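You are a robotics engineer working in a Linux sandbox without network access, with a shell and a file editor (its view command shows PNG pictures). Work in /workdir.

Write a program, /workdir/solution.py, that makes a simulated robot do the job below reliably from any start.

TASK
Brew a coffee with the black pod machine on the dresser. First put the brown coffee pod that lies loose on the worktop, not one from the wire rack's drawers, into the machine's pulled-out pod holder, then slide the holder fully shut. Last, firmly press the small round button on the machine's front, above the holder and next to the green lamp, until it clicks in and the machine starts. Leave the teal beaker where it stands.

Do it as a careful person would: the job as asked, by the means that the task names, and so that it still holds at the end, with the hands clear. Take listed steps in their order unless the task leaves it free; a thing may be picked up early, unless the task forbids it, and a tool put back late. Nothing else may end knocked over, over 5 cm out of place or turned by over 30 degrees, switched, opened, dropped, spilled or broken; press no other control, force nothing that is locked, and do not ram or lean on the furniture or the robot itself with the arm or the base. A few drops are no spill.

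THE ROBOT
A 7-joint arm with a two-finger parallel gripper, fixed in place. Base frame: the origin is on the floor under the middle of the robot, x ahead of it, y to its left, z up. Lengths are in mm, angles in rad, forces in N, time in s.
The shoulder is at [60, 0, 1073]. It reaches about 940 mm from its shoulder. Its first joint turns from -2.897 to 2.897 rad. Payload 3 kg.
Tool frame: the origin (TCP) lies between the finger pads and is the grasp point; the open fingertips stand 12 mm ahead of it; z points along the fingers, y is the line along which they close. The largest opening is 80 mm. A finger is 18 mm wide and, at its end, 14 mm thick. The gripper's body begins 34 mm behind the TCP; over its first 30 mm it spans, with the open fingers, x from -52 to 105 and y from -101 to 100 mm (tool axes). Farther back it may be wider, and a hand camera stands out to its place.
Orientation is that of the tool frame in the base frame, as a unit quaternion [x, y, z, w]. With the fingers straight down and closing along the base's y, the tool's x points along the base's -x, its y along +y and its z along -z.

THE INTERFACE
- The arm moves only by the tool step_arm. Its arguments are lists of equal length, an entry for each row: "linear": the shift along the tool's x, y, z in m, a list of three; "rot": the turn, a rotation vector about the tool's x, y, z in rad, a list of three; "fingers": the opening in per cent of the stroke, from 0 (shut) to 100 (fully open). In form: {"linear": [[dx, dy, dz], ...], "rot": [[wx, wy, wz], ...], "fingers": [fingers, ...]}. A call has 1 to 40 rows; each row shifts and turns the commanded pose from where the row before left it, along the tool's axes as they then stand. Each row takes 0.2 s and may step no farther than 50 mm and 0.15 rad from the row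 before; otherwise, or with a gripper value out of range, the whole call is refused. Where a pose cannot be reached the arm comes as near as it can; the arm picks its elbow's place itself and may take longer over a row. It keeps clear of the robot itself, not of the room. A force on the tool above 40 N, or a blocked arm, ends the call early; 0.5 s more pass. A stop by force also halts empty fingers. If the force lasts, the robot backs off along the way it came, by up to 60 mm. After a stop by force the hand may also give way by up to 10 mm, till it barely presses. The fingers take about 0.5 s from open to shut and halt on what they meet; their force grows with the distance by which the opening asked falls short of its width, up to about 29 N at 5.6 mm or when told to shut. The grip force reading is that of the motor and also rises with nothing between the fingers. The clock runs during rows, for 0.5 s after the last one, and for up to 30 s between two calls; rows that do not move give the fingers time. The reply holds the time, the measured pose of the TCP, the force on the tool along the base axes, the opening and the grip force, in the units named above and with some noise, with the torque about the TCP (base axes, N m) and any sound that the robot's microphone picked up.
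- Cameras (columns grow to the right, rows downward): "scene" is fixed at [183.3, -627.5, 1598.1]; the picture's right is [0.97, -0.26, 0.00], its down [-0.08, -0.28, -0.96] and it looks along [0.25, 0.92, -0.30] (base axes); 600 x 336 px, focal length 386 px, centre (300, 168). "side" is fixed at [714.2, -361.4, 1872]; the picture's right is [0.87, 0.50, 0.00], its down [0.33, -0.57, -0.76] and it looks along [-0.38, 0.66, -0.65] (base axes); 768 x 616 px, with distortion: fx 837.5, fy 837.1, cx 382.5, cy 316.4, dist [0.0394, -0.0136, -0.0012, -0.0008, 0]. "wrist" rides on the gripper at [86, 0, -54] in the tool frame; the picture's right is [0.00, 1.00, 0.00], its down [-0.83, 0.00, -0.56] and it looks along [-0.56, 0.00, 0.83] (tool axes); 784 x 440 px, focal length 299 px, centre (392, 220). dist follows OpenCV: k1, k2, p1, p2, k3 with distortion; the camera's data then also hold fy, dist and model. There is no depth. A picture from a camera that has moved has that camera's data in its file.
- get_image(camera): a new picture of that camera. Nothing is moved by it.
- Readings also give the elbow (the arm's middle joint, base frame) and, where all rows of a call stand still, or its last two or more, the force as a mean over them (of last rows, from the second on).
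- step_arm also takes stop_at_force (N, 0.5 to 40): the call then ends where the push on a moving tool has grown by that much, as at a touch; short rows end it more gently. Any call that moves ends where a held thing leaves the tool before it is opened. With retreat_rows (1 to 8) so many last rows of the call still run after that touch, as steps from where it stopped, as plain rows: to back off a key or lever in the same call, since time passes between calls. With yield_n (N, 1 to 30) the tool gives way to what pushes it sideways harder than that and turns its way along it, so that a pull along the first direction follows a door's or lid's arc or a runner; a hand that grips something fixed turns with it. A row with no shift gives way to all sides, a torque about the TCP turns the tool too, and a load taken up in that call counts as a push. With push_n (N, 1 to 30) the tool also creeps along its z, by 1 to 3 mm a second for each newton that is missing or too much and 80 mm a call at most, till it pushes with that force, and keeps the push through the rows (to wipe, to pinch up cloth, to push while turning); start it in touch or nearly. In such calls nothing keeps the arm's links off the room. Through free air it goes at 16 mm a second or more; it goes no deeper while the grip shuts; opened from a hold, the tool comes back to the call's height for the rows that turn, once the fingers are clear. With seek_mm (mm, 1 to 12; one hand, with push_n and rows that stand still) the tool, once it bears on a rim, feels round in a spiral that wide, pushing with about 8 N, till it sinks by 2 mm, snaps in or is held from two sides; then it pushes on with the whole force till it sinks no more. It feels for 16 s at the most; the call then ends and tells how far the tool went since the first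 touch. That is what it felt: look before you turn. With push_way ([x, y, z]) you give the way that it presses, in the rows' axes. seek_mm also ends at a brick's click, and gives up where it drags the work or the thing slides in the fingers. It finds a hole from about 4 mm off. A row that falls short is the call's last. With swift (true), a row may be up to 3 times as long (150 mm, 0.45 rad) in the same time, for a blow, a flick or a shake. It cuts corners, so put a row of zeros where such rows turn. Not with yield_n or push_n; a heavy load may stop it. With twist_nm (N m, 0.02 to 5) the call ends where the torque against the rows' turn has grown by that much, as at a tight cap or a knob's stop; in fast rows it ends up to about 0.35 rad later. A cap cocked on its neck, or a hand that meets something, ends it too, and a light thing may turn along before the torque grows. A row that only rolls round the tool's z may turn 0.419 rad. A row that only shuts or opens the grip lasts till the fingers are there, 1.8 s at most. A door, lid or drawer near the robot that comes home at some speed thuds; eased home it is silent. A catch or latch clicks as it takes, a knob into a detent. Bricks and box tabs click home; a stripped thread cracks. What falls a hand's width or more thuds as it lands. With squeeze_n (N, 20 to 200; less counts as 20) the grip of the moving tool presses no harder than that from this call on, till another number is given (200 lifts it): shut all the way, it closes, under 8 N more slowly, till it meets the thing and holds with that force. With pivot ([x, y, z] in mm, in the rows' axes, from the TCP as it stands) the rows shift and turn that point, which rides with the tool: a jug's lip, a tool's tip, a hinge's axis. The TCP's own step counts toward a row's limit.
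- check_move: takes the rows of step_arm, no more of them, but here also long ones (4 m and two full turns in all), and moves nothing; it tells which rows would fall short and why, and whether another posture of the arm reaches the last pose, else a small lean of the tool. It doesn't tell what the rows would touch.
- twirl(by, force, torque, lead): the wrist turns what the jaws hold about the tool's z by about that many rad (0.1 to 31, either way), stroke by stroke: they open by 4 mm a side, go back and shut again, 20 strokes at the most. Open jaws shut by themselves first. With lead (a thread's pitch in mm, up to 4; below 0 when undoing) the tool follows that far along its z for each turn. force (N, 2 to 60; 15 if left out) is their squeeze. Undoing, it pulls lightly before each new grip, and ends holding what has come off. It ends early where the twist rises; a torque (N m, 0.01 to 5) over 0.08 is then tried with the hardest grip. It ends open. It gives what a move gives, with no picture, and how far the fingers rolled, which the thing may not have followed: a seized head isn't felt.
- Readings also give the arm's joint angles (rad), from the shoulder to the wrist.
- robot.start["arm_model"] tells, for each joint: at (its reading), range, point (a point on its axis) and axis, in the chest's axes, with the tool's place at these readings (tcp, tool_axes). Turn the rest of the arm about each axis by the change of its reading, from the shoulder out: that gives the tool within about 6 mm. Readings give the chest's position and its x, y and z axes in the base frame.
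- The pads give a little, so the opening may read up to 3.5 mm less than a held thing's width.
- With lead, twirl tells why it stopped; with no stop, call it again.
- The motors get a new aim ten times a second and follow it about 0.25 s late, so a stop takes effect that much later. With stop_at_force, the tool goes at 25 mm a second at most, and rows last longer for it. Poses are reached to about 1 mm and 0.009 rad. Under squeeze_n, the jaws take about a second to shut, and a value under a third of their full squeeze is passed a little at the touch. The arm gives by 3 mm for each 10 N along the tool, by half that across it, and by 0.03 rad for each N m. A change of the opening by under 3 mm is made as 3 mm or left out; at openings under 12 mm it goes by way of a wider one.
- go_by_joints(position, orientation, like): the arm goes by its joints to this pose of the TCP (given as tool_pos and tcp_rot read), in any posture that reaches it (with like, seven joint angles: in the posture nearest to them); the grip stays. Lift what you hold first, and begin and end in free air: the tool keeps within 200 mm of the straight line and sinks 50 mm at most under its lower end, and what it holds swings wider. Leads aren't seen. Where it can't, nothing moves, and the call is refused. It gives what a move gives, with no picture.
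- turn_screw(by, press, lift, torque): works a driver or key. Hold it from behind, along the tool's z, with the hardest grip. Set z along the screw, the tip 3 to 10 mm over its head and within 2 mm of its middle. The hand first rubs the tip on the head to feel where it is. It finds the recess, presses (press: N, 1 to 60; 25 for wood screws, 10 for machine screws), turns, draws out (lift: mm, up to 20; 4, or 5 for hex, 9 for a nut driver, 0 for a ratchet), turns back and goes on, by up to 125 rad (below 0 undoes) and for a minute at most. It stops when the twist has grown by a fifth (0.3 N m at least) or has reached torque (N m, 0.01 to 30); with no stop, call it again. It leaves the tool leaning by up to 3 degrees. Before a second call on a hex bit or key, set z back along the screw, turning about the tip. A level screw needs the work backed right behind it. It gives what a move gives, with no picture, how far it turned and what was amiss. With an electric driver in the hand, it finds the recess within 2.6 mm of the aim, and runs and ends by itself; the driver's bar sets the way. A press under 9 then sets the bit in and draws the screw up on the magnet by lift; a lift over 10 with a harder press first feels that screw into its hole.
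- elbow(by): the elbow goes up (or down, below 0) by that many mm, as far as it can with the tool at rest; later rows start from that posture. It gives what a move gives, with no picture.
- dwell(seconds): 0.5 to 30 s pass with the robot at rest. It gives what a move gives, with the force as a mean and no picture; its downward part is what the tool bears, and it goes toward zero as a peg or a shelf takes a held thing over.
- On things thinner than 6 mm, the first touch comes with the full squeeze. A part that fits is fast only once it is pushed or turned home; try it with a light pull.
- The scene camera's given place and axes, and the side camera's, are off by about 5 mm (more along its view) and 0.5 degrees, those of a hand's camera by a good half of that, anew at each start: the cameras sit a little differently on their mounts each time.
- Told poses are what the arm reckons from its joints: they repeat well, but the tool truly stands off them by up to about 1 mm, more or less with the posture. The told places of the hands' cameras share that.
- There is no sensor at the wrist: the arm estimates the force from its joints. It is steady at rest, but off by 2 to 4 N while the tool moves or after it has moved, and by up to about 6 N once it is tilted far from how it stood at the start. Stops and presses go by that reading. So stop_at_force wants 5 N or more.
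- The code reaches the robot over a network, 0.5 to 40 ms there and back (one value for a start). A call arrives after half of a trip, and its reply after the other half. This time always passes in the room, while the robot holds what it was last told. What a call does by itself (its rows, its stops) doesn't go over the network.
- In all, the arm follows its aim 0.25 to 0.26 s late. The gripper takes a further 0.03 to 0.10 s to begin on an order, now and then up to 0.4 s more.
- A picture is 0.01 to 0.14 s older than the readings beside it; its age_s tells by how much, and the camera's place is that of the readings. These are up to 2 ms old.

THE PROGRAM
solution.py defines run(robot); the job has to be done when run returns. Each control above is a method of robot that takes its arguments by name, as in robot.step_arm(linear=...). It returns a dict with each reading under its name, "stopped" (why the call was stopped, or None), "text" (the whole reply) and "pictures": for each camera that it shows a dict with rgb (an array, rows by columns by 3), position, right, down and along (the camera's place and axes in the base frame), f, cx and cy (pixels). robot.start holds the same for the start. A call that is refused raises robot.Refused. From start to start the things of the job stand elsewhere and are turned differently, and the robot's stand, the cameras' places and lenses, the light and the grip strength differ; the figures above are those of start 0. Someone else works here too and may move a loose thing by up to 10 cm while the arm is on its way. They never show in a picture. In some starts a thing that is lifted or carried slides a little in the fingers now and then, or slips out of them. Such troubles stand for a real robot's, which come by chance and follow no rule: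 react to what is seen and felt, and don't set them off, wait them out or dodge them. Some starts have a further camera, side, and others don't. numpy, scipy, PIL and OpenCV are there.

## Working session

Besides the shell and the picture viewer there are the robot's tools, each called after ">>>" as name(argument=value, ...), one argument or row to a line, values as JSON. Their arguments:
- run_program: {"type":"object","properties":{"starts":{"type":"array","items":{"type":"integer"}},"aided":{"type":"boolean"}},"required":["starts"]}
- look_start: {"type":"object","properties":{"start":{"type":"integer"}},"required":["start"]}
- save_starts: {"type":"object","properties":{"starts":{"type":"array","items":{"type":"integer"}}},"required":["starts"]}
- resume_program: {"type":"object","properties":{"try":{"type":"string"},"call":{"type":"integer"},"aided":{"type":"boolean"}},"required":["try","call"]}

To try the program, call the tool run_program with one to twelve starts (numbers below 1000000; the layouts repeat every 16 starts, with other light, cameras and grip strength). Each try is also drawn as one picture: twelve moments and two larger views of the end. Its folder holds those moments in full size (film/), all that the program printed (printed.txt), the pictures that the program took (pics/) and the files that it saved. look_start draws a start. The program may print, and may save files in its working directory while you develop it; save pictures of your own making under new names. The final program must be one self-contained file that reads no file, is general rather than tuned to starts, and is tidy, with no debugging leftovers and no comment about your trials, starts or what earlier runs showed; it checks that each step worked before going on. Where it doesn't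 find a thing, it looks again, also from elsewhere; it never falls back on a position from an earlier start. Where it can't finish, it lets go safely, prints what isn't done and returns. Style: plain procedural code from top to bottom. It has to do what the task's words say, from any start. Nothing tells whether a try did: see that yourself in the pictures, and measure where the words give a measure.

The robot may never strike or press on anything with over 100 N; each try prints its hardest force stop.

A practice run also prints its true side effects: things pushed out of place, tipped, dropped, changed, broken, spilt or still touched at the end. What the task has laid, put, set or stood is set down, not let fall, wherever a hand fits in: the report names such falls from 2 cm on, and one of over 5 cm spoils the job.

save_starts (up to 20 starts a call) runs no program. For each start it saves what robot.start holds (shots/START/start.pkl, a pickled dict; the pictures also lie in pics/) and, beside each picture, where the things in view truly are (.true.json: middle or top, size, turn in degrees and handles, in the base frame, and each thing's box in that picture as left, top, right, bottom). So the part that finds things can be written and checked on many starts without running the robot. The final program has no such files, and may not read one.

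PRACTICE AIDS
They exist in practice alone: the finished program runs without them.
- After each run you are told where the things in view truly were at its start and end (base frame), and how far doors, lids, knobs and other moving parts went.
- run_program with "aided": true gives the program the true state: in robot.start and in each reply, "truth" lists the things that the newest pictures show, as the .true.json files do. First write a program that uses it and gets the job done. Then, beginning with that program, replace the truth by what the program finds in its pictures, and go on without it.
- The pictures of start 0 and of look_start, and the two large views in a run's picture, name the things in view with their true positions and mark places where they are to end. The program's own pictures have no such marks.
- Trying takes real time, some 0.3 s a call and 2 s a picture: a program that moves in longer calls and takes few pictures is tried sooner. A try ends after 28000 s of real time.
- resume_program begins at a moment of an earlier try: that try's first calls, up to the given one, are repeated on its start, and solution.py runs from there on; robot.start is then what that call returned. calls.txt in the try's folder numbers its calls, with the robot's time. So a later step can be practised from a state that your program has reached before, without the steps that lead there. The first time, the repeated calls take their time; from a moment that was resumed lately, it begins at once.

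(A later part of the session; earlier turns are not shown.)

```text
truly, parts that move: pod holder slides from 0 (shut) to 85 (open) mm: 85 at the start, 0 to 85 on the way, 0 at the end; coffee button slides from 0 (shut) to 3 (open) mm: -0 at the start, -0 to 1.8 on the way, -0 at the end; upper pod drawer slides from 0 (shut) to 200 (open) mm: 0 at the start, 0 to 0 on the way, 0 at the end; battery drawer slides from 0 (shut) to 394 (open) mm: 0 at the start, 0 to 0 on the way, 0 at the end; tea light drawer slides from 0 (shut) to 205 (open) mm: 0 at the start, 0 to 0 on the way, 0 at the end; clothes peg drawer slides from 0 (shut) to 205 (open) mm: 0 at the start, 0 to 0 on the way, 0 at the end; right china cupboard door turns from 0 (shut) to 100 (open) degrees: 0 at the start, 0 to 0 on the way, 0 at the end
d', [70.0, 6.0, 1271.0], 0, None), ('holder', [62.0, 0.0, 1268.0], None, 10.4), ('button', [42.0, -30.0, 1344.0], None, -0.0)]
push tcp [  -8.2    0.1 1275.9] F [-2.11 -0.55  0.92] w 0.0 [] [('ee pod', [71.0, 6.0, 1271.0], 0, None), ('holder', [63.0, 0.0, 1268.0], None, 9.6), ('button', [42.0, -30.0, 1344.0], None, -0.0)]
push tcp [  -6.4   -0.3 1275.1] F [-2.16 -0.86  1.36] w 0.0 ['heard: click'] [('ee pod', [82.0, 6.0, 1271.0], 0, None), ('holder', [73.0, 0.0, 1268.0], None, 0.0), ('button', [42.0, -30.0, 1344.0], None, -0.0)]
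shut tcp [ -69.8   -0.1 1370. ] F [-0.5 -0.4  1.2] w 79.9 [] [('ee pod', [82.0, 6.0, 1271.0], 0, None), ('holder', [73.0, 0.0, 1268.0], None, 0.0), ('button', [42.0, -30.0, 1344.0], None, -0.0)]
prebtn tcp [   0.7  -30.4 1344.6] F [-1.1 -0.3  1.9] w 0.0 [] [('ee pod', [82.0, 6.0, 1271.0], 0, None), ('holder', [73.0, 0.0, 1268.0], None, 0.0), ('button', [42.0, -30.0, 1344.0], None, -0.0)]
btn tcp [  21.7  -29.8 1343.5] F [-1.94 -1.04  0.86] w 0.0 [] [('ee pod', [82.0, 6.0, 1271.0], 0, None), ('holder', [73.0, 0.0, 1268.0], None, 0.0), ('button', [42.0, -30.0, 1344.0], None, -0.0)]
btn tcp [  22.5  -30.1 1344.6] F [-1.41 -1.1   0.36] w 0.0 [] [('ee pod', [82.0, 6.0, 1271.0], 0, None), ('holder', [73.0, 0.0, 1268.0], None, 0.0), ('button', [42.0, -30.0, 1344.0], None, -0.0)]
btn tcp [  23.8  -30.4 1343.8] F [-1.2  -1.25  1.2 ] w 0.0 [] [('ee pod', [82.0, 6.0, 1271.0], 0, None), ('holder', [73.0, 0.0, 1268.0], None, 0.0), ('button', [42.0, -30.0, 1344.0], None, -0.0)]
btn tcp [  25.5  -29.9 1344.1] F [-3.09 -2.    0.9 ] w 0.0 [] [('ee pod', [82.0, 6.0, 1271.0], 0, None), ('holder', [73.0, 0.0, 1268.0], None, 0.0), ('button', [43.0, -30.0, 1344.0], None, 1.3)]
btn tcp [  25.9  -30.2 1344.4] F [-2.58 -1.36  0.67] w 0.0 ['heard: click'] [('ee pod', [82.0, 6.0, 1271.0], 0, None), ('holder', [73.0, 0.0, 1268.0], None, 0.0), ('button', [43.0, -30.0, 1344.0], None, 1.8)]
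back tcp [   1.1  -29.6 1343.6] F [-1.4 -1.   1.6] w 0.0 [] [('ee pod', [82.0, 6.0, 1271.0], 0, None), ('holder', [73.0, 0.0, 1268.0], None, 0.0), ('button', [42.0, -30.0, 1344.0], None, -0.0)]
end tcp [ -71.2    0.3 1369.7] F [ 1.3 -0.8  1.1] w 79.7 [] [('ee pod', [82.0, 6.0, 1271.0], 0, None), ('holder', [73.0, 0.0, 1268.0], None, 0.0), ('button', [42.0, -30.0, 1344.0], None, -0.0)]
 tcp [ -71.     0.2 1369.8] F [ 1.28 -1.    1.26] w 79.7 [] [('ee pod', [82.0, 6.0, 1271.0], 0, None), ('holder', [73.0, 0.0, 1268.0], None, 0.0), ('button', [42.0, -30.0, 1344.0], None, -0.0)]

start 3: the program ran to its end; ended at 59 s after 51 calls; force stops 0; side effects: none; picture: runs/005_start3/film.png
truly, at the start (base frame, mm): coffee pod middle [652.0, 304.0, 925.0], turned -119.0 degrees; coffee machine holder top [726.0, 20.0, 1256.0], turned 180.0 degrees; pod holder middle [714.0, 20.0, 1268.0], slid to 85.0 (shut 0.0, open 85.0); coffee button middle [767.0, -10.0, 1344.0], slid to -0.0 (shut 0.0, open 3.0)
truly, at the end (base frame, mm): coffee pod middle [820.0, 20.0, 1271.0], turned -147.0 degrees; coffee machine holder top [811.0, 20.0, 1256.0], turned 180.0 degrees; pod holder middle [799.0, 20.0, 1268.0], slid to 0.0 (shut 0.0, open 85.0); coffee button middle [768.0, -10.0, 1344.0], slid to -0.0 (shut 0.0, open 3.0); espresso beaker middle [810.0, 20.0, 1154.0], turned -180.0 degrees; pod coffee machine middle [920.0, 20.0, 1235.0], turned -90.0 degrees; mug middle [976.0, 60.0, 1536.0], turned -84.0 degrees; mug middle [973.0, -78.0, 1536.0], turned -93.0 degrees; coffee pod middle [780.0, 20.0, 1022.0], turned -180.0 degrees; coffee pod middle [780.0, -50.0, 1022.0], turned -180.0 degrees; coffee pod middle [850.0, 90.0, 1022.0], turned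 -180.0 degrees; coffee pod middle [850.0, -50.0, 1022.0], turned -180.0 degrees; wire pod rack middle [920.0, 20.0, 1000.0], turned -90.0 degrees; mug middle [975.0, -215.0, 1536.0], turned -86.0 degrees; coffee water tank middle [1038.0, 20.0, 1188.0], turned -90.0 degrees; upper pod drawer middle [912.0, 20.0, 1011.0], slid to 0.0 (shut 0.0, open 200.0)
truly, parts that move: pod holder slides from 0 (shut) to 85 (open) mm: 85 at the start, 0 to 85 on the way, 0 at the end; coffee button slides from 0 (shut) to 3 (open) mm: -0 at the start, -0 to 1.9 on the way, -0 at the end; upper pod drawer slides from 0 (shut) to 200 (open) mm: 0 at the start, 0 to 0 on the way, 0 at the end; tea light drawer slides from 0 (shut) to 205 (open) mm: 0 at the start, 0 to 0 on the way, 0 at the end; battery drawer slides from 0 (shut) to 394 (open) mm: 0 at the start, 0 to 0 on the way, 0 at the end; lower pod drawer slides from 0 (shut) to 200 (open) mm: 0 at the start, 0 to 0 on the way, 0 at the end; right china cupboard door turns from 0 (shut) to 100 (open) degrees: 0 at the start, 0 to 0 on the way, 0 at the end
e pod', [84.0, 0.0, 1271.0], 0, None), ('holder', [62.0, 0.0, 1268.0], None, 10.5), ('button', [41.0, -30.0, 1344.0], None, -0.0)]
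push tcp [  -8.3    0.4 1274.7] F [ 0.48  0.43 -2.16] w 0.0 [] [('ee pod', [85.0, 0.0, 1271.0], 0, None), ('holder', [63.0, 0.0, 1268.0], None, 9.2), ('button', [41.0, -30.0, 1344.0], None, -0.0)]
push tcp [  -6.3   -0.5 1275.2] F [ 0.8   0.08 -1.71] w 0.0 ['heard: click'] [('ee pod', [94.0, 0.0, 1271.0], 0, None), ('holder', [73.0, 0.0, 1268.0], None, 0.0), ('button', [41.0, -30.0, 1344.0], None, -0.0)]
shut tcp [ -70.2   -0.  1370.1] F [ 2.   0.  -0.9] w 80.0 [] [('ee pod', [94.0, 0.0, 1271.0], 0, None), ('holder', [73.0, 0.0, 1268.0], None, 0.0), ('button', [41.0, -30.0, 1344.0], None, -0.0)]
prebtn tcp [   0.2  -30.  1343.7] F [ 1.2  1.2 -1.4] w 0.0 [] [('ee pod', [94.0, 0.0, 1271.0], 0, None), ('holder', [73.0, 0.0, 1268.0], None, 0.0), ('button', [41.0, -30.0, 1344.0], None, -0.0)]
btn tcp [  21.9  -29.6 1343.5] F [ 1.21  1.27 -1.8 ] w 0.0 [] [('ee pod', [94.0, 0.0, 1271.0], 0, None), ('holder', [73.0, 0.0, 1268.0], None, 0.0), ('button', [41.0, -30.0, 1344.0], None, -0.0)]
btn tcp [  23.2  -30.5 1344.6] F [ 0.83  0.34 -1.36] w 0.0 [] [('ee pod', [94.0, 0.0, 1271.0], 0, None), ('holder', [73.0, 0.0, 1268.0], None, 0.0), ('button', [41.0, -30.0, 1344.0], None, -0.0)]
btn tcp [  23.6  -29.8 1343.8] F [ 0.12  0.09 -0.73] w 0.0 [] [('ee pod', [94.0, 0.0, 1271.0], 0, None), ('holder', [73.0, 0.0, 1268.0], None, 0.0), ('button', [42.0, -30.0, 1344.0], None, 0.0)]
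btn tcp [  24.9  -30.4 1344. ] F [-0.41  0.72 -1.32] w 0.0 [] [('ee pod', [94.0, 0.0, 1271.0], 0, None), ('holder', [73.0, 0.0, 1268.0], None, 0.0), ('button', [43.0, -30.0, 1344.0], None, 1.2)]
btn tcp [  25.5  -30.2 1344.4] F [-1.28 -0.07 -0.84] w 0.0 ['heard: click'] [('ee pod', [94.0, 0.0, 1271.0], 0, None), ('holder', [73.0, 0.0, 1268.0], None, 0.0), ('button', [43.0, -30.0, 1344.0], None, 1.9)]
back tcp [   0.8  -29.8 1344. ] F [ 1.8  1.5 -1.3] w 0.0 [] [('ee pod', [94.0, 0.0, 1271.0], 0, None), ('holder', [73.0, 0.0, 1268.0], None, 0.0), ('button', [42.0, -30.0, 1344.0], None, -0.0)]
end tcp [ -69.7   -0.1 1370. ] F [2.4 0.4 0. ] w 80.0 [] [('ee pod', [94.0, 0.0, 1271.0], 0, None), ('holder', [73.0, 0.0, 1268.0], None, 0.0), ('button', [42.0, -30.0, 1344.0], None, -0.0)]
 tcp [ -69.4   -0.1 1369.8] F [ 2.37  0.5  -0.05] w 80.0 [] [('ee pod', [94.0, 0.0, 1271.0], 0, None), ('holder', [73.0, 0.0, 1268.0], None, 0.0), ('button', [42.0, -30.0, 1344.0], None, -0.0)]

start 7: the program ran to its end; ended at 86 s after 66 calls; force stops 0; side effects: none; picture: runs/005_start7/film.png
truly, at the start (base frame, mm): coffee pod middle [658.0, 83.0, 925.0], turned 46.0 degrees; coffee machine holder top [626.0, -280.0, 1256.0], turned 180.0 degrees; pod holder middle [614.0, -280.0, 1268.0], slid to 85.0 (shut 0.0, open 85.0); coffee button middle [667.0, -310.0, 1344.0], slid to -0.0 (shut 0.0, open 3.0)
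truly, at the end (base frame, mm): coffee pod middle [566.0, 105.0, 925.0], turned 21.0 degrees; pod holder middle [704.0, -280.0, 1268.0], slid to 0.0 (shut 0.0, open 85.0); coffee button middle [673.0, -309.0, 1344.0], slid to -0.0 (shut 0.0, open 3.0); espresso beaker middle [704.0, -283.0, 1154.0], turned -178.0 degrees; pod coffee machine middle [825.0, -280.0, 1235.0], turned -90.0 degrees; mug middle [876.0, -240.0, 1536.0], turned -84.0 degrees; mug middle [873.0, -378.0, 1536.0], turned -93.0 degrees; coffee pod middle [680.0, -280.0, 1022.0], turned -180.0 degrees; coffee pod middle [680.0, -350.0, 1022.0], turned -180.0 degrees; coffee pod middle [750.0, -350.0, 1022.0], turned -180.0 degrees; wire pod rack middle [820.0, -280.0, 1000.0], turned -90.0 degrees; mug middle [875.0, -515.0, 1536.0], turned -86.0 degrees; coffee water tank middle [947.0, -280.0, 1188.0], turned -90.0 degrees; upper pod drawer middle [812.0, -280.0, 1011.0], slid to 0.0 (shut 0.0, open 200.0); coffee pod middle [680.0, -280.0, 939.0], turned -180.0 degrees
truly, parts that move: pod holder slides from 0 (shut) to 85 (open) mm: 85 at the start, -0 to 85 on the way, 0 at the end; coffee button slides from 0 (shut) to 3 (open) mm: -0 at the start, -0 to 2.3 on the way, -0 at the end; upper pod drawer slides from 0 (shut) to 200 (open) mm: 0 at the start, 0 to 0 on the way, 0 at the end; tea light drawer slides from 0 (shut) to 205 (open) mm: 0 at the start, 0 to 0 on the way, 0 at the end; clothes peg drawer slides from 0 (shut) to 205 (open) mm: 0 at the start, 0 to 0 on the way, 0 at the end; battery drawer slides from 0 (shut) to 394 (open) mm: 0 at the start, 0 to 0 on the way, 0 at the end; lower pod drawer slides from 0 (shut) to 200 (open) mm: 0 at the start, 0 to 0 on the way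, 0 at the end; right china cupboard door turns from 0 (shut) to 100 (open) degrees: 0 at the start, 0 to 0 on the way, 0 at the end
 [-60.0, 385.0, 925.0], 0, None), ('holder', [78.0, 0.0, 1268.0], None, 0.0), ('button', [47.0, -29.0, 1344.0], None, -0.0)]
btn tcp [  23.9  -29.3 1343.9] F [ 0.56  1.75 -0.5 ] w 0.0 [] [('ee pod', [-60.0, 385.0, 925.0], 0, None), ('holder', [78.0, 0.0, 1268.0], None, 0.0), ('button', [47.0, -29.0, 1344.0], None, -0.0)]
btn tcp [  25.3  -31.  1344.5] F [ 0.11  2.22 -0.3 ] w 0.0 [] [('ee pod', [-60.0, 385.0, 925.0], 0, None), ('holder', [78.0, 0.0, 1268.0], None, 0.0), ('button', [47.0, -29.0, 1344.0], None, -0.0)]
btn tcp [  25.6  -29.4 1343.5] F [0.32 1.53 0.19] w 0.0 [] [('ee pod', [-60.0, 385.0, 925.0], 0, None), ('holder', [78.0, 0.0, 1268.0], None, 0.0), ('button', [47.0, -29.0, 1344.0], None, -0.0)]
btn tcp [  26.9  -30.6 1343.9] F [0.1  1.95 0.34] w 0.0 [] [('ee pod', [-60.0, 385.0, 925.0], 0, None), ('holder', [78.0, 0.0, 1268.0], None, 0.0), ('button', [47.0, -29.0, 1344.0], None, -0.0)]
btn tcp [  28.8  -29.7 1344. ] F [-0.48  2.16 -0.84] w 0.0 [] [('ee pod', [-60.0, 385.0, 925.0], 0, None), ('holder', [78.0, 0.0, 1268.0], None, 0.0), ('button', [47.0, -29.0, 1344.0], None, -0.0)]
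btn tcp [  28.8  -29.7 1344.1] F [-0.69  3.01 -1.  ] w 0.0 [] [('ee pod', [-60.0, 385.0, 925.0], 0, None), ('holder', [78.0, 0.0, 1268.0], None, 0.0), ('button', [47.0, -29.0, 1344.0], None, -0.0)]
btn tcp [  29.4  -30.1 1344.4] F [-2.32  2.56 -1.15] w 0.0 [] [('ee pod', [-60.0, 385.0, 925.0], 0, None), ('holder', [78.0, 0.0, 1268.0], None, 0.0), ('button', [47.0, -29.0, 1344.0], None, 0.2)]
btn tcp [  30.4  -30.4 1343.7] F [-2.58  2.37 -0.19] w 0.0 [] [('ee pod', [-60.0, 385.0, 925.0], 0, None), ('holder', [78.0, 0.0, 1268.0], None, 0.0), ('button', [48.0, -29.0, 1344.0], None, 1.1)]
btn tcp [  32.   -29.8 1344.1] F [-4.2   2.18 -0.18] w 0.0 ['heard: click'] [('ee pod', [-60.0, 385.0, 925.0], 0, None), ('holder', [78.0, 0.0, 1268.0], None, 0.0), ('button', [49.0, -29.0, 1344.0], None, 2.3)]
back tcp [   1.   -29.9 1344.2] F [-0.   1.3 -0.8] w 0.0 [] [('ee pod', [-60.0, 385.0, 925.0], 0, None), ('holder', [78.0, 0.0, 1268.0], None, 0.0), ('button', [47.0, -29.0, 1344.0], None, -0.0)]
end tcp [ -70.3   -0.2 1369.7] F [-0.4  1.3  0.1] w 79.9 [] [('ee pod', [-60.0, 385.0, 925.0], 0, None), ('holder', [78.0, 0.0, 1268.0], None, 0.0), ('button', [47.0, -29.0, 1344.0], None, -0.0)]
 tcp [ -70.    -0.2 1369.6] F [-0.3   1.39 -0.02] w 79.9 [] [('ee pod', [-60.0, 385.0, 925.0], 0, None), ('holder', [78.0, 0.0, 1268.0], None, 0.0), ('button', [47.0, -29.0, 1344.0], None, -0.0)]

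start 8: the program ran to its end; ended at 63 s after 53 calls; force stops 0; side effects: none; picture: runs/005_start8/film.png
truly, at the start (base frame, mm): coffee pod middle [142.0, 763.0, 925.0], turned 166.0 degrees; coffee machine holder top [499.0, 457.0, 1256.0], turned -135.0 degrees; pod holder middle [490.0, 448.0, 1268.0], slid to 85.0 (shut 0.0, open 85.0); coffee button middle [550.0, 465.0, 1344.0], slid to -0.0 (shut 0.0, open 3.0)
truly, at the end (base frame, mm): coffee pod middle [552.0, 512.0, 1271.0], turned 126.0 degrees; pod holder middle [550.0, 508.0, 1268.0], slid to 0.0 (shut 0.0, open 85.0); coffee button middle [550.0, 465.0, 1344.0], slid to -0.0 (shut 0.0, open 3.0); espresso beaker middle [559.0, 516.0, 1154.0], turned -135.0 degrees; pod coffee machine middle [636.0, 594.0, 1235.0], turned -45.0 degrees; mug middle [648.0, 662.0, 1536.0], turned -39.0 degrees; mug middle [743.0, 562.0, 1536.0], turned -48.0 degrees; coffee pod middle [537.0, 495.0, 1022.0], turned -135.0 degrees; coffee pod middle [587.0, 445.0, 1022.0], turned -135.0 degrees; coffee pod middle [537.0, 594.0, 1022.0], turned -135.0 degrees; wire pod rack middle [636.0, 594.0, 1000.0], turned -45.0 degrees; mug middle [842.0, 466.0, 1536.0], turned -41.0 degrees; coffee water tank middle [720.0, 677.0, 1188.0], turned -45.0 degrees; upper pod drawer middle [631.0, 589.0, 1011.0], slid to 0.0 (shut 0.0, open 200.0); coffee pod middle [537.0, 495.0, 939.0], turned -135.0 degrees
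truly, parts that move: pod holder slides from 0 (shut) to 85 (open) mm: 85 at the start, 0 to 85 on the way, 0 at the end; coffee button slides from 0 (shut) to 3 (open) mm: -0 at the start, -0 to 1.8 on the way, -0 at the end; upper pod drawer slides from 0 (shut) to 200 (open) mm: 0 at the start, 0 to 0 on the way, 0 at the end; clothes peg drawer slides from 0 (shut) to 205 (open) mm: 0 at the start, 0 to 0 on the way, 0 at the end; battery drawer slides from 0 (shut) to 394 (open) mm: 0 at the start, 0 to 0 on the way, 0 at the end; tea light drawer slides from 0 (shut) to 205 (open) mm: 0 at the start, 0 to 0 on the way, 0 at the end; right china cupboard door turns from 0 (shut) to 100 (open) degrees: 0 at the start, 0 to 0 on the way, 0 at the end
268.0], None, 7.4), ('button', [42.0, -30.0, 1344.0], None, -0.0)]
push tcp [  -5.37    0.42 1275.3 ] F [ 1.39  1.53 -1.29] w 0.0 [] [('ee pod', [69.0, 2.0, 1271.0], 0, None), ('holder', [66.0, -0.0, 1268.0], None, 6.2), ('button', [42.0, -30.0, 1344.0], None, -0.0)]
push tcp [  -3.32   -0.64 1274.3 ] F [ 1.    1.01 -1.58] w 0.0 ['heard: click'] [('ee pod', [76.0, 1.0, 1271.0], 0, None), ('holder', [72.0, -0.0, 1268.0], None, 0.0), ('button', [42.0, -30.0, 1344.0], None, -0.0)]
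shut tcp [ -69.72   -0.42 1369.8 ] F [ 0.64 -0.78 -1.1 ] w 79.7 [] [('ee pod', [76.0, 1.0, 1271.0], 0, None), ('holder', [72.0, -0.0, 1268.0], None, 0.0), ('button', [42.0, -30.0, 1344.0], None, -0.0)]
prebtn tcp [  -0.    -29.42 1344.2 ] F [ 0.99  0.57 -1.6 ] w 0.0 [] [('ee pod', [76.0, 1.0, 1271.0], 0, None), ('holder', [72.0, -0.0, 1268.0], None, 0.0), ('button', [42.0, -30.0, 1344.0], None, -0.0)]
btn tcp [  22.49  -30.55 1343.8 ] F [ 1.96 -0.59 -1.74] w 0.0 [] [('ee pod', [76.0, 1.0, 1271.0], 0, None), ('holder', [72.0, -0.0, 1268.0], None, 0.0), ('button', [42.0, -30.0, 1344.0], None, -0.0)]
btn tcp [  22.84  -29.91 1344.3 ] F [ 0.64  0.31 -1.96] w 0.0 [] [('ee pod', [76.0, 1.0, 1271.0], 0, None), ('holder', [72.0, -0.0, 1268.0], None, 0.0), ('button', [42.0, -30.0, 1344.0], None, -0.0)]
btn tcp [  23.62  -29.84 1344.  ] F [-0.38 -1.09 -2.14] w 0.0 [] [('ee pod', [76.0, 1.0, 1271.0], 0, None), ('holder', [72.0, -0.0, 1268.0], None, 0.0), ('button', [42.0, -30.0, 1344.0], None, -0.0)]
btn tcp [  24.68  -30.62 1344.5 ] F [-2.52 -0.66 -0.83] w 0.0 [] [('ee pod', [76.0, 1.0, 1271.0], 0, None), ('holder', [72.0, -0.0, 1268.0], None, 0.0), ('button', [42.0, -30.0, 1344.0], None, 0.8)]
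btn tcp [  25.6   -29.84 1343.7 ] F [-2.5   0.58 -1.28] w 0.0 ['heard: click'] [('ee pod', [76.0, 1.0, 1271.0], 0, None), ('holder', [72.0, -0.0, 1268.0], None, 0.0), ('button', [43.0, -30.0, 1344.0], None, 1.8)]
back tcp [   1.41  -29.13 1343.6 ] F [ 3.11  0.28 -2.4 ] w 0.0 [] [('ee pod', [76.0, 1.0, 1271.0], 0, None), ('holder', [72.0, -0.0, 1268.0], None, 0.0), ('button', [42.0, -30.0, 1344.0], None, -0.0)]
end tcp [ -70.5    -0.07 1370.5 ] F [ 1.06  1.91 -0.9 ] w 80.0 [] [('ee pod', [76.0, 1.0, 1271.0], 0, None), ('holder', [72.0, -0.0, 1268.0], None, 0.0), ('button', [42.0, -30.0, 1344.0], None, -0.0)]
 tcp [ -70.14    0.   1370.4 ] F [ 1.05  1.82 -1.07] w 80.0 [] [('ee pod', [76.0, 1.0, 1271.0], 0, None), ('holder', [72.0, -0.0, 1268.0], None, 0.0), ('button', [42.0, -30.0, 1344.0], None, -0.0)]

start 9: the program ran to its end; ended at 61 s after 51 calls; force stops 0; side effects: none; picture: runs/005_start9/film.png
truly, at the start (base frame, mm): coffee pod middle [781.0, -238.0, 925.0], turned 70.0 degrees; coffee machine holder top [527.0, -499.0, 1256.0], turned 135.0 degrees; pod holder middle [519.0, -490.0, 1268.0], slid to 85.0 (shut 0.0, open 85.0); coffee button middle [536.0, -550.0, 1344.0], slid to -0.0 (shut 0.0, open 3.0)
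truly, at the end (base frame, mm): coffee pod middle [584.0, -556.0, 1271.0], turned 42.0 degrees; coffee machine holder top [588.0, -559.0, 1256.0], turned 135.0 degrees; pod holder middle [579.0, -551.0, 1268.0], slid to 0.0 (shut 0.0, open 85.0); coffee button middle [536.0, -550.0, 1344.0], slid to -0.0 (shut 0.0, open 3.0); espresso beaker middle [587.0, -559.0, 1154.0], turned 135.0 degrees; pod coffee machine middle [665.0, -636.0, 1235.0], turned -135.0 degrees; mug middle [732.0, -648.0, 1536.0], turned -129.0 degrees; mug middle [633.0, -743.0, 1536.0], turned -138.0 degrees; coffee pod middle [566.0, -537.0, 1022.0], turned 135.0 degrees; coffee pod middle [516.0, -587.0, 1022.0], turned 135.0 degrees; coffee pod middle [615.0, -587.0, 1022.0], turned 135.0 degrees; coffee pod middle [665.0, -537.0, 1022.0], turned 135.0 degrees; wire pod rack middle [665.0, -636.0, 1000.0], turned -135.0 degrees; mug middle [537.0, -842.0, 1536.0], turned -131.0 degrees; coffee water tank middle [748.0, -720.0, 1188.0], turned -135.0 degrees; upper pod drawer middle [659.0, -631.0, 1011.0], slid to 0.0 (shut 0.0, open 200.0)
truly, parts that move: pod holder slides from 0 (shut) to 85 (open) mm: 85 at the start, 0 to 85 on the way, 0 at the end; coffee button slides from 0 (shut) to 3 (open) mm: -0 at the start, -0 to 1.6 on the way, -0 at the end; upper pod drawer slides from 0 (shut) to 200 (open) mm: 0 at the start, 0 to 0 on the way, 0 at the end; tea light drawer slides from 0 (shut) to 205 (open) mm: 0 at the start, 0 to 0 on the way, 0 at the end; battery drawer slides from 0 (shut) to 394 (open) mm: 0 at the start, 0 to 0 on the way, 0 at the end; clothes peg drawer slides from 0 (shut) to 205 (open) mm: 0 at the start, 0 to 0 on the way, 0 at the end; right china cupboard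 door turns from 0 (shut) to 100 (open) degrees: 0 at the start, 0 to 0 on the way, 0 at the end
.0, 0.0, 1268.0], None, 10.6), ('button', [42.0, -30.0, 1344.0], None, -0.0)]
push tcp [  -8.27    0.07 1274.6 ] F [-1.84  0.24 -1.04] w 0.0 [] [('ee pod', [71.0, -1.0, 1271.0], 0, None), ('holder', [64.0, 0.0, 1268.0], None, 9.6), ('button', [42.0, -30.0, 1344.0], None, -0.0)]
push tcp [  -6.43    0.21 1275.7 ] F [-1.51  0.01 -0.8 ] w 0.0 ['heard: click'] [('ee pod', [81.0, 0.0, 1271.0], 0, None), ('holder', [73.0, 1.0, 1268.0], None, 0.0), ('button', [42.0, -30.0, 1344.0], None, -0.0)]
shut tcp [ -70.5     0.21 1369.5 ] F [-0.78  0.35  0.2 ] w 80.0 [] [('ee pod', [81.0, 0.0, 1271.0], 0, None), ('holder', [73.0, 1.0, 1268.0], None, 0.0), ('button', [42.0, -30.0, 1344.0], None, -0.0)]
prebtn tcp [   0.49  -30.76 1343.8 ] F [-1.98 -0.57 -2.2 ] w 0.0 [] [('ee pod', [81.0, 0.0, 1271.0], 0, None), ('holder', [73.0, 1.0, 1268.0], None, 0.0), ('button', [42.0, -30.0, 1344.0], None, -0.0)]
btn tcp [  22.34  -29.42 1344.1 ] F [-2.52 -0.37 -1.63] w 0.0 [] [('ee pod', [81.0, 0.0, 1271.0], 0, None), ('holder', [73.0, 1.0, 1268.0], None, 0.0), ('button', [42.0, -30.0, 1344.0], None, -0.0)]
btn tcp [  22.42  -30.62 1344.4 ] F [-1.81 -0.01 -1.51] w 0.0 [] [('ee pod', [81.0, 0.0, 1271.0], 0, None), ('holder', [73.0, 1.0, 1268.0], None, 0.0), ('button', [42.0, -30.0, 1344.0], None, -0.0)]
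btn tcp [  24.04  -29.98 1344.1 ] F [-2.65 -1.63 -1.9 ] w 0.0 [] [('ee pod', [81.0, 0.0, 1271.0], 0, None), ('holder', [73.0, 1.0, 1268.0], None, 0.0), ('button', [42.0, -30.0, 1344.0], None, -0.0)]
btn tcp [  24.47  -29.7  1344.2 ] F [-4.69 -2.47 -0.91] w 0.0 [] [('ee pod', [81.0, 0.0, 1271.0], 0, None), ('holder', [73.0, 1.0, 1268.0], None, 0.0), ('button', [42.0, -30.0, 1344.0], None, 0.2)]
btn tcp [  26.16  -30.55 1343.3 ] F [-6.03 -1.22 -1.98] w 0.0 ['heard: click'] [('ee pod', [81.0, 0.0, 1271.0], 0, None), ('holder', [74.0, 0.0, 1268.0], None, 0.0), ('button', [44.0, -30.0, 1344.0], None, 1.6)]
back tcp [   0.21  -29.34 1344.3 ] F [ 0.14 -0.57 -3.3 ] w 0.0 [] [('ee pod', [81.0, 0.0, 1271.0], 0, None), ('holder', [74.0, 0.0, 1268.0], None, 0.0), ('button', [42.0, -30.0, 1344.0], None, -0.0)]
end tcp [ -70.29   -1.13 1370.3 ] F [-0.64  0.64 -1.7 ] w 80.0 [] [('ee pod', [81.0, 0.0, 1271.0], 0, None), ('holder', [74.0, 0.0, 1268.0], None, 0.0), ('button', [42.0, -30.0, 1344.0], None, -0.0)]
 tcp [ -69.93   -1.2  1370.  ] F [-0.62  0.64 -1.75] w 80.0 [] [('ee pod', [81.0, 0.0, 1271.0], 0, None), ('holder', [74.0, 0.0, 1268.0], None, 0.0), ('button', [42.0, -30.0, 1344.0], None, -0.0)]

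start 10: the program ran to its end; ended at 88 s after 66 calls; force stops 0; side effects: none; picture: runs/005_start10/film.png
truly, at the start (base frame, mm): coffee pod middle [739.0, 284.0, 925.0], turned 151.0 degrees; coffee machine holder top [726.0, -30.0, 1256.0], turned 180.0 degrees; pod holder middle [714.0, -30.0, 1268.0], slid to 85.0 (shut 0.0, open 85.0); coffee button middle [767.0, -60.0, 1344.0], slid to -0.0 (shut 0.0, open 3.0)
truly, at the end (base frame, mm): coffee pod middle [819.0, 267.0, 925.0], turned 138.0 degrees; pod holder middle [805.0, -29.0, 1268.0], slid to 0.0 (shut 0.0, open 85.0); coffee button middle [774.0, -59.0, 1344.0], slid to -0.0 (shut 0.0, open 3.0); espresso beaker middle [816.0, -28.0, 1154.0], turned -180.0 degrees; pod coffee machine middle [926.0, -29.0, 1235.0], turned -90.0 degrees; mug middle [973.0, -129.0, 1536.0], turned -93.0 degrees; coffee pod middle [780.0, -30.0, 1022.0], turned 180.0 degrees; coffee pod middle [780.0, -100.0, 1022.0], turned 180.0 degrees; coffee pod middle [850.0, -30.0, 1022.0], turned 180.0 degrees; coffee pod middle [850.0, 40.0, 1022.0], turned 180.0 degrees; wire pod rack middle [920.0, -30.0, 1000.0], turned -90.0 degrees; mug middle [975.0, -266.0, 1536.0], turned -86.0 degrees; upper pod drawer middle [912.0, -30.0, 1011.0], slid to 0.0 (shut 0.0, open 200.0); coffee pod middle [780.0, -30.0, 939.0], turned 180.0 degrees
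truly, parts that move: pod holder slides from 0 (shut) to 85 (open) mm: 85 at the start, -0 to 85 on the way, 0 at the end; coffee button slides from 0 (shut) to 3 (open) mm: -0 at the start, -0 to 2.5 on the way, -0 at the end; upper pod drawer slides from 0 (shut) to 200 (open) mm: 0 at the start, 0 to 0 on the way, 0 at the end; tea light drawer slides from 0 (shut) to 205 (open) mm: 0 at the start, 0 to 0 on the way, 0 at the end; battery drawer slides from 0 (shut) to 394 (open) mm: 0 at the start, 0 to 0 on the way, 0 at the end; right china cupboard door turns from 0 (shut) to 100 (open) degrees: 0 at the start, 0 to 0 on the way, 0 at the end
 pod', [93.0, 297.0, 925.0], 0, None), ('holder', [79.0, 1.0, 1268.0], None, 0.0), ('button', [48.0, -29.0, 1344.0], None, -0.0)]
btn tcp [  23.8  -30.3 1344.2] F [ 1.15 -1.68  0.18] w 0.0 [] [('ee pod', [93.0, 297.0, 925.0], 0, None), ('holder', [79.0, 1.0, 1268.0], None, 0.0), ('button', [48.0, -29.0, 1344.0], None, -0.0)]
btn tcp [  25.1  -29.8 1343.3] F [ 1.22 -1.74 -0.16] w 0.0 [] [('ee pod', [93.0, 297.0, 925.0], 0, None), ('holder', [79.0, 1.0, 1268.0], None, 0.0), ('button', [48.0, -29.0, 1344.0], None, -0.0)]
btn tcp [  26.   -29.6 1344.6] F [ 0.47 -1.89 -0.16] w 0.0 [] [('ee pod', [93.0, 297.0, 925.0], 0, None), ('holder', [79.0, 1.0, 1268.0], None, 0.0), ('button', [48.0, -29.0, 1344.0], None, -0.0)]
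btn tcp [  27.4  -30.3 1343.6] F [ 1.14 -0.47  0.22] w 0.0 [] [('ee pod', [93.0, 297.0, 925.0], 0, None), ('holder', [79.0, 1.0, 1268.0], None, 0.0), ('button', [48.0, -29.0, 1344.0], None, -0.0)]
btn tcp [  27.2  -30.1 1344.6] F [ 1.22 -1.   -0.16] w 0.0 [] [('ee pod', [93.0, 297.0, 925.0], 0, None), ('holder', [79.0, 1.0, 1268.0], None, 0.0), ('button', [48.0, -29.0, 1344.0], None, -0.0)]
btn tcp [  29.   -29.5 1343.5] F [-1.17 -1.91  0.67] w 0.0 [] [('ee pod', [93.0, 297.0, 925.0], 0, None), ('holder', [79.0, 1.0, 1268.0], None, 0.0), ('button', [48.0, -29.0, 1344.0], None, -0.0)]
btn tcp [  30.   -30.7 1344.6] F [-1.7  -1.   -0.15] w 0.0 [] [('ee pod', [93.0, 297.0, 925.0], 0, None), ('holder', [79.0, 1.0, 1268.0], None, 0.0), ('button', [48.0, -29.0, 1344.0], None, -0.0)]
btn tcp [  30.3  -29.2 1343.9] F [-0.54 -0.15  0.3 ] w 0.0 [] [('ee pod', [93.0, 297.0, 925.0], 0, None), ('holder', [79.0, 1.0, 1268.0], None, 0.0), ('button', [48.0, -29.0, 1344.0], None, 0.5)]
btn tcp [  32.4  -30.2 1343.9] F [-2.39 -0.1   0.77] w 0.0 ['heard: click'] [('ee pod', [93.0, 297.0, 925.0], 0, None), ('holder', [79.0, 1.0, 1268.0], None, 0.0), ('button', [50.0, -29.0, 1344.0], None, 2.5)]
back tcp [   0.6  -30.1 1343.7] F [ 0.7 -1.5  0.2] w 0.0 [] [('ee pod', [93.0, 297.0, 925.0], 0, None), ('holder', [79.0, 1.0, 1268.0], None, 0.0), ('button', [48.0, -29.0, 1344.0], None, -0.0)]
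end tcp [ -70.1   -0.5 1370.5] F [-1.7 -1.2  0.2] w 80.0 [] [('ee pod', [93.0, 297.0, 925.0], 0, None), ('holder', [79.0, 1.0, 1268.0], None, 0.0), ('button', [48.0, -29.0, 1344.0], None, -0.0)]
 tcp [ -70.1   -0.2 1370.2] F [-1.6  -1.65  0.32] w 80.0 [] [('ee pod', [93.0, 297.0, 925.0], 0, None), ('holder', [79.0, 1.0, 1268.0], None, 0.0), ('button', [48.0, -29.0, 1344.0], None, -0.0)]

start 11: the program ran to its end; ended at 86 s after 66 calls; force stops 0; side effects: coffee pod h7 on the floor; picture: runs/005_start11/film.png
truly, at the start (base frame, mm): coffee pod middle [158.0, 506.0, 925.0], turned -166.0 degrees; coffee machine holder top [570.0, 245.0, 1256.0], turned -135.0 degrees; pod holder middle [561.0, 236.0, 1268.0], slid to 85.0 (shut 0.0, open 85.0); coffee button middle [620.0, 253.0, 1344.0], slid to -0.0 (shut 0.0, open 3.0)
truly, at the end (base frame, mm): coffee pod middle [103.0, 240.0, 19.0], turned 16.0 degrees; pod holder middle [626.0, 300.0, 1268.0], slid to 0.0 (shut 0.0, open 85.0); coffee button middle [625.0, 256.0, 1344.0], slid to -0.0 (shut 0.0, open 3.0); espresso beaker middle [629.0, 298.0, 1154.0], turned -133.0 degrees; pod coffee machine middle [712.0, 385.0, 1235.0], turned -45.0 degrees; mug middle [718.0, 450.0, 1536.0], turned -39.0 degrees; mug middle [814.0, 350.0, 1536.0], turned -48.0 degrees; coffee pod middle [608.0, 283.0, 1022.0], turned -135.0 degrees; coffee pod middle [658.0, 233.0, 1022.0], turned -135.0 degrees; coffee pod middle [707.0, 283.0, 1022.0], turned -135.0 degrees; wire pod rack middle [707.0, 382.0, 1000.0], turned -45.0 degrees; mug middle [913.0, 254.0, 1536.0], turned -41.0 degrees; coffee water tank middle [798.0, 472.0, 1188.0], turned -45.0 degrees; upper pod drawer middle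 [702.0, 376.0, 1011.0], slid to 0.0 (shut 0.0, open 200.0); coffee pod middle [608.0, 283.0, 939.0], turned -135.0 degrees
truly, parts that move: pod holder slides from 0 (shut) to 85 (open) mm: 85 at the start, -0 to 85 on the way, 0 at the end; coffee button slides from 0 (shut) to 3 (open) mm: -0 at the start, -0 to 2.2 on the way, -0 at the end; upper pod drawer slides from 0 (shut) to 200 (open) mm: 0 at the start, 0 to 0 on the way, 0 at the end; battery drawer slides from 0 (shut) to 394 (open) mm: 0 at the start, 0 to 0 on the way, 0 at the end; clothes peg drawer slides from 0 (shut) to 205 (open) mm: 0 at the start, 0 to 0 on the way, 0 at the end; tea light drawer slides from 0 (shut) to 205 (open) mm: 0 at the start, 0 to 0 on the way, 0 at the end; right china cupboard door turns from 0 (shut) to 100 (open) degrees: 0 at the start, 0 to 0 on the way, 0 at the end
.0), ('button', [47.0, -31.0, 1344.0], None, -0.0)]
btn tcp [  23.41  -30.33 1344.3 ] F [ 0.54  1.07 -0.86] w 0.0 [] [('ee pod', [-334.0, 327.0, 19.0], 76, None), ('holder', [78.0, -1.0, 1268.0], None, 0.0), ('button', [47.0, -31.0, 1344.0], None, -0.0)]
btn tcp [  25.24  -29.77 1343.5 ] F [ 0.59  1.34 -1.24] w 0.0 [] [('ee pod', [-334.0, 327.0, 19.0], 76, None), ('holder', [78.0, -1.0, 1268.0], None, 0.0), ('button', [47.0, -31.0, 1344.0], None, -0.0)]
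btn tcp [  26.16  -30.12 1344.5 ] F [ 0.45  0.51 -1.46] w 0.0 [] [('ee pod', [-334.0, 327.0, 19.0], 76, None), ('holder', [78.0, -1.0, 1268.0], None, 0.0), ('button', [47.0, -31.0, 1344.0], None, -0.0)]
btn tcp [  26.94  -29.77 1343.9 ] F [ 0.19  0.97 -1.28] w 0.0 [] [('ee pod', [-334.0, 327.0, 19.0], 76, None), ('holder', [78.0, -1.0, 1268.0], None, 0.0), ('button', [47.0, -31.0, 1344.0], None, -0.0)]
btn tcp [  27.72  -30.26 1344.  ] F [ 0.52  1.   -1.21] w 0.0 [] [('ee pod', [-334.0, 327.0, 19.0], 76, None), ('holder', [78.0, -1.0, 1268.0], None, 0.0), ('button', [47.0, -31.0, 1344.0], None, -0.0)]
btn tcp [  29.06  -29.63 1343.9 ] F [ 0.37  1.34 -0.96] w 0.0 [] [('ee pod', [-334.0, 327.0, 19.0], 76, None), ('holder', [78.0, -1.0, 1268.0], None, 0.0), ('button', [47.0, -31.0, 1344.0], None, -0.0)]
btn tcp [  29.7   -29.98 1343.7 ] F [-0.63  1.58 -0.62] w 0.0 [] [('ee pod', [-334.0, 327.0, 19.0], 76, None), ('holder', [78.0, -1.0, 1268.0], None, 0.0), ('button', [47.0, -31.0, 1344.0], None, -0.0)]
btn tcp [  31.04  -30.05 1344.1 ] F [-0.89  1.39 -0.66] w 0.0 [] [('ee pod', [-334.0, 327.0, 19.0], 76, None), ('holder', [78.0, -1.0, 1268.0], None, 0.0), ('button', [48.0, -31.0, 1344.0], None, 1.1)]
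btn tcp [  31.96  -30.26 1344.5 ] F [-0.71  1.58 -1.05] w 0.0 ['heard: click'] [('ee pod', [-334.0, 327.0, 19.0], 76, None), ('holder', [78.0, -1.0, 1268.0], None, 0.0), ('button', [49.0, -31.0, 1344.0], None, 2.2)]
back tcp [   0.42  -29.7  1344.2 ] F [ 3.32  0.78 -0.6 ] w 0.0 [] [('ee pod', [-334.0, 327.0, 19.0], 76, None), ('holder', [78.0, -1.0, 1268.0], None, 0.0), ('button', [47.0, -31.0, 1344.0], None, -0.0)]
end tcp [ -70.43   -0.42 1369.1 ] F [ 0.28  1.41 -1.1 ] w 79.8 [] [('ee pod', [-334.0, 327.0, 19.0], 76, None), ('holder', [78.0, -1.0, 1268.0], None, 0.0), ('button', [47.0, -31.0, 1344.0], None, -0.0)]
 tcp [ -70.07   -0.35 1369.  ] F [ 0.23  1.44 -1.19] w 79.8 [] [('ee pod', [-334.0, 327.0, 19.0], 76, None), ('holder', [78.0, -1.0, 1268.0], None, 0.0), ('button', [47.0, -31.0, 1344.0], None, -0.0)]

start 13: the program ran to its end; ended at 83 s after 65 calls; force stops 0; side effects: none; picture: runs/005_start13/film.png
truly, at the start (base frame, mm): coffee pod middle [765.0, 288.0, 925.0], turned -28.0 degrees; coffee machine holder top [528.0, -75.0, 1256.0], turned 135.0 degrees; pod holder middle [519.0, -66.0, 1268.0], slid to 85.0 (shut 0.0, open 85.0); coffee button middle [536.0, -125.0, 1344.0], slid to -0.0 (shut 0.0, open 3.0)
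truly, at the end (base frame, mm): coffee pod middle [714.0, 223.0, 925.0], turned -34.0 degrees; pod holder middle [582.0, -129.0, 1268.0], slid to 0.0 (shut 0.0, open 85.0); coffee button middle [539.0, -129.0, 1344.0], slid to -0.0 (shut 0.0, open 3.0); espresso beaker middle [581.0, -132.0, 1154.0], turned 137.0 degrees; pod coffee machine middle [668.0, -216.0, 1235.0], turned -135.0 degrees; mug middle [732.0, -223.0, 1536.0], turned -129.0 degrees; mug middle [633.0, -319.0, 1536.0], turned -138.0 degrees; coffee pod middle [566.0, -113.0, 1022.0], turned 135.0 degrees; coffee pod middle [516.0, -163.0, 1022.0], turned 135.0 degrees; coffee pod middle [665.0, -113.0, 1022.0], turned 135.0 degrees; wire pod rack middle [665.0, -212.0, 1000.0], turned -135.0 degrees; mug middle [537.0, -418.0, 1536.0], turned -131.0 degrees; upper pod drawer middle [659.0, -207.0, 1011.0], slid to 0.0 (shut 0.0, open 200.0); coffee pod middle [566.0, -113.0, 939.0], turned 135.0 degrees
truly, parts that move: pod holder slides from 0 (shut) to 85 (open) mm: 85 at the start, -0 to 85 on the way, 0 at the end; coffee button slides from 0 (shut) to 3 (open) mm: -0 at the start, -0 to 2.1 on the way, -0 at the end; upper pod drawer slides from 0 (shut) to 200 (open) mm: 0 at the start, 0 to 0 on the way, 0 at the end; battery drawer slides from 0 (shut) to 394 (open) mm: 0 at the start, 0 to 0 on the way, 0 at the end; tea light drawer slides from 0 (shut) to 205 (open) mm: 0 at the start, 0 to 0 on the way, 0 at the end; clothes peg drawer slides from 0 (shut) to 205 (open) mm: 0 at the start, 0 to 0 on the way, 0 at the end; right china cupboard door turns from 0 (shut) to 100 (open) degrees: 0 at the start, 0 to 0 on the way, 0 at the end
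[76.0, 0.0, 1268.0], None, 0.0), ('button', [46.0, -30.0, 1344.0], None, -0.0)]
btn tcp [  23.41  -29.91 1343.8 ] F [-2.28 -1.03  0.28] w 0.0 [] [('ee pod', [-79.0, 342.0, 925.0], 0, None), ('holder', [76.0, 0.0, 1268.0], None, 0.0), ('button', [46.0, -30.0, 1344.0], None, -0.0)]
btn tcp [  23.41  -29.77 1343.8 ] F [-2.24 -1.   -0.07] w 0.0 [] [('ee pod', [-79.0, 342.0, 925.0], 0, None), ('holder', [76.0, 0.0, 1268.0], None, 0.0), ('button', [46.0, -30.0, 1344.0], None, -0.0)]
btn tcp [  24.89  -30.12 1344.2 ] F [-1.9  -1.33  0.01] w 0.0 [] [('ee pod', [-79.0, 342.0, 925.0], 0, None), ('holder', [76.0, 0.0, 1268.0], None, 0.0), ('button', [46.0, -30.0, 1344.0], None, -0.0)]
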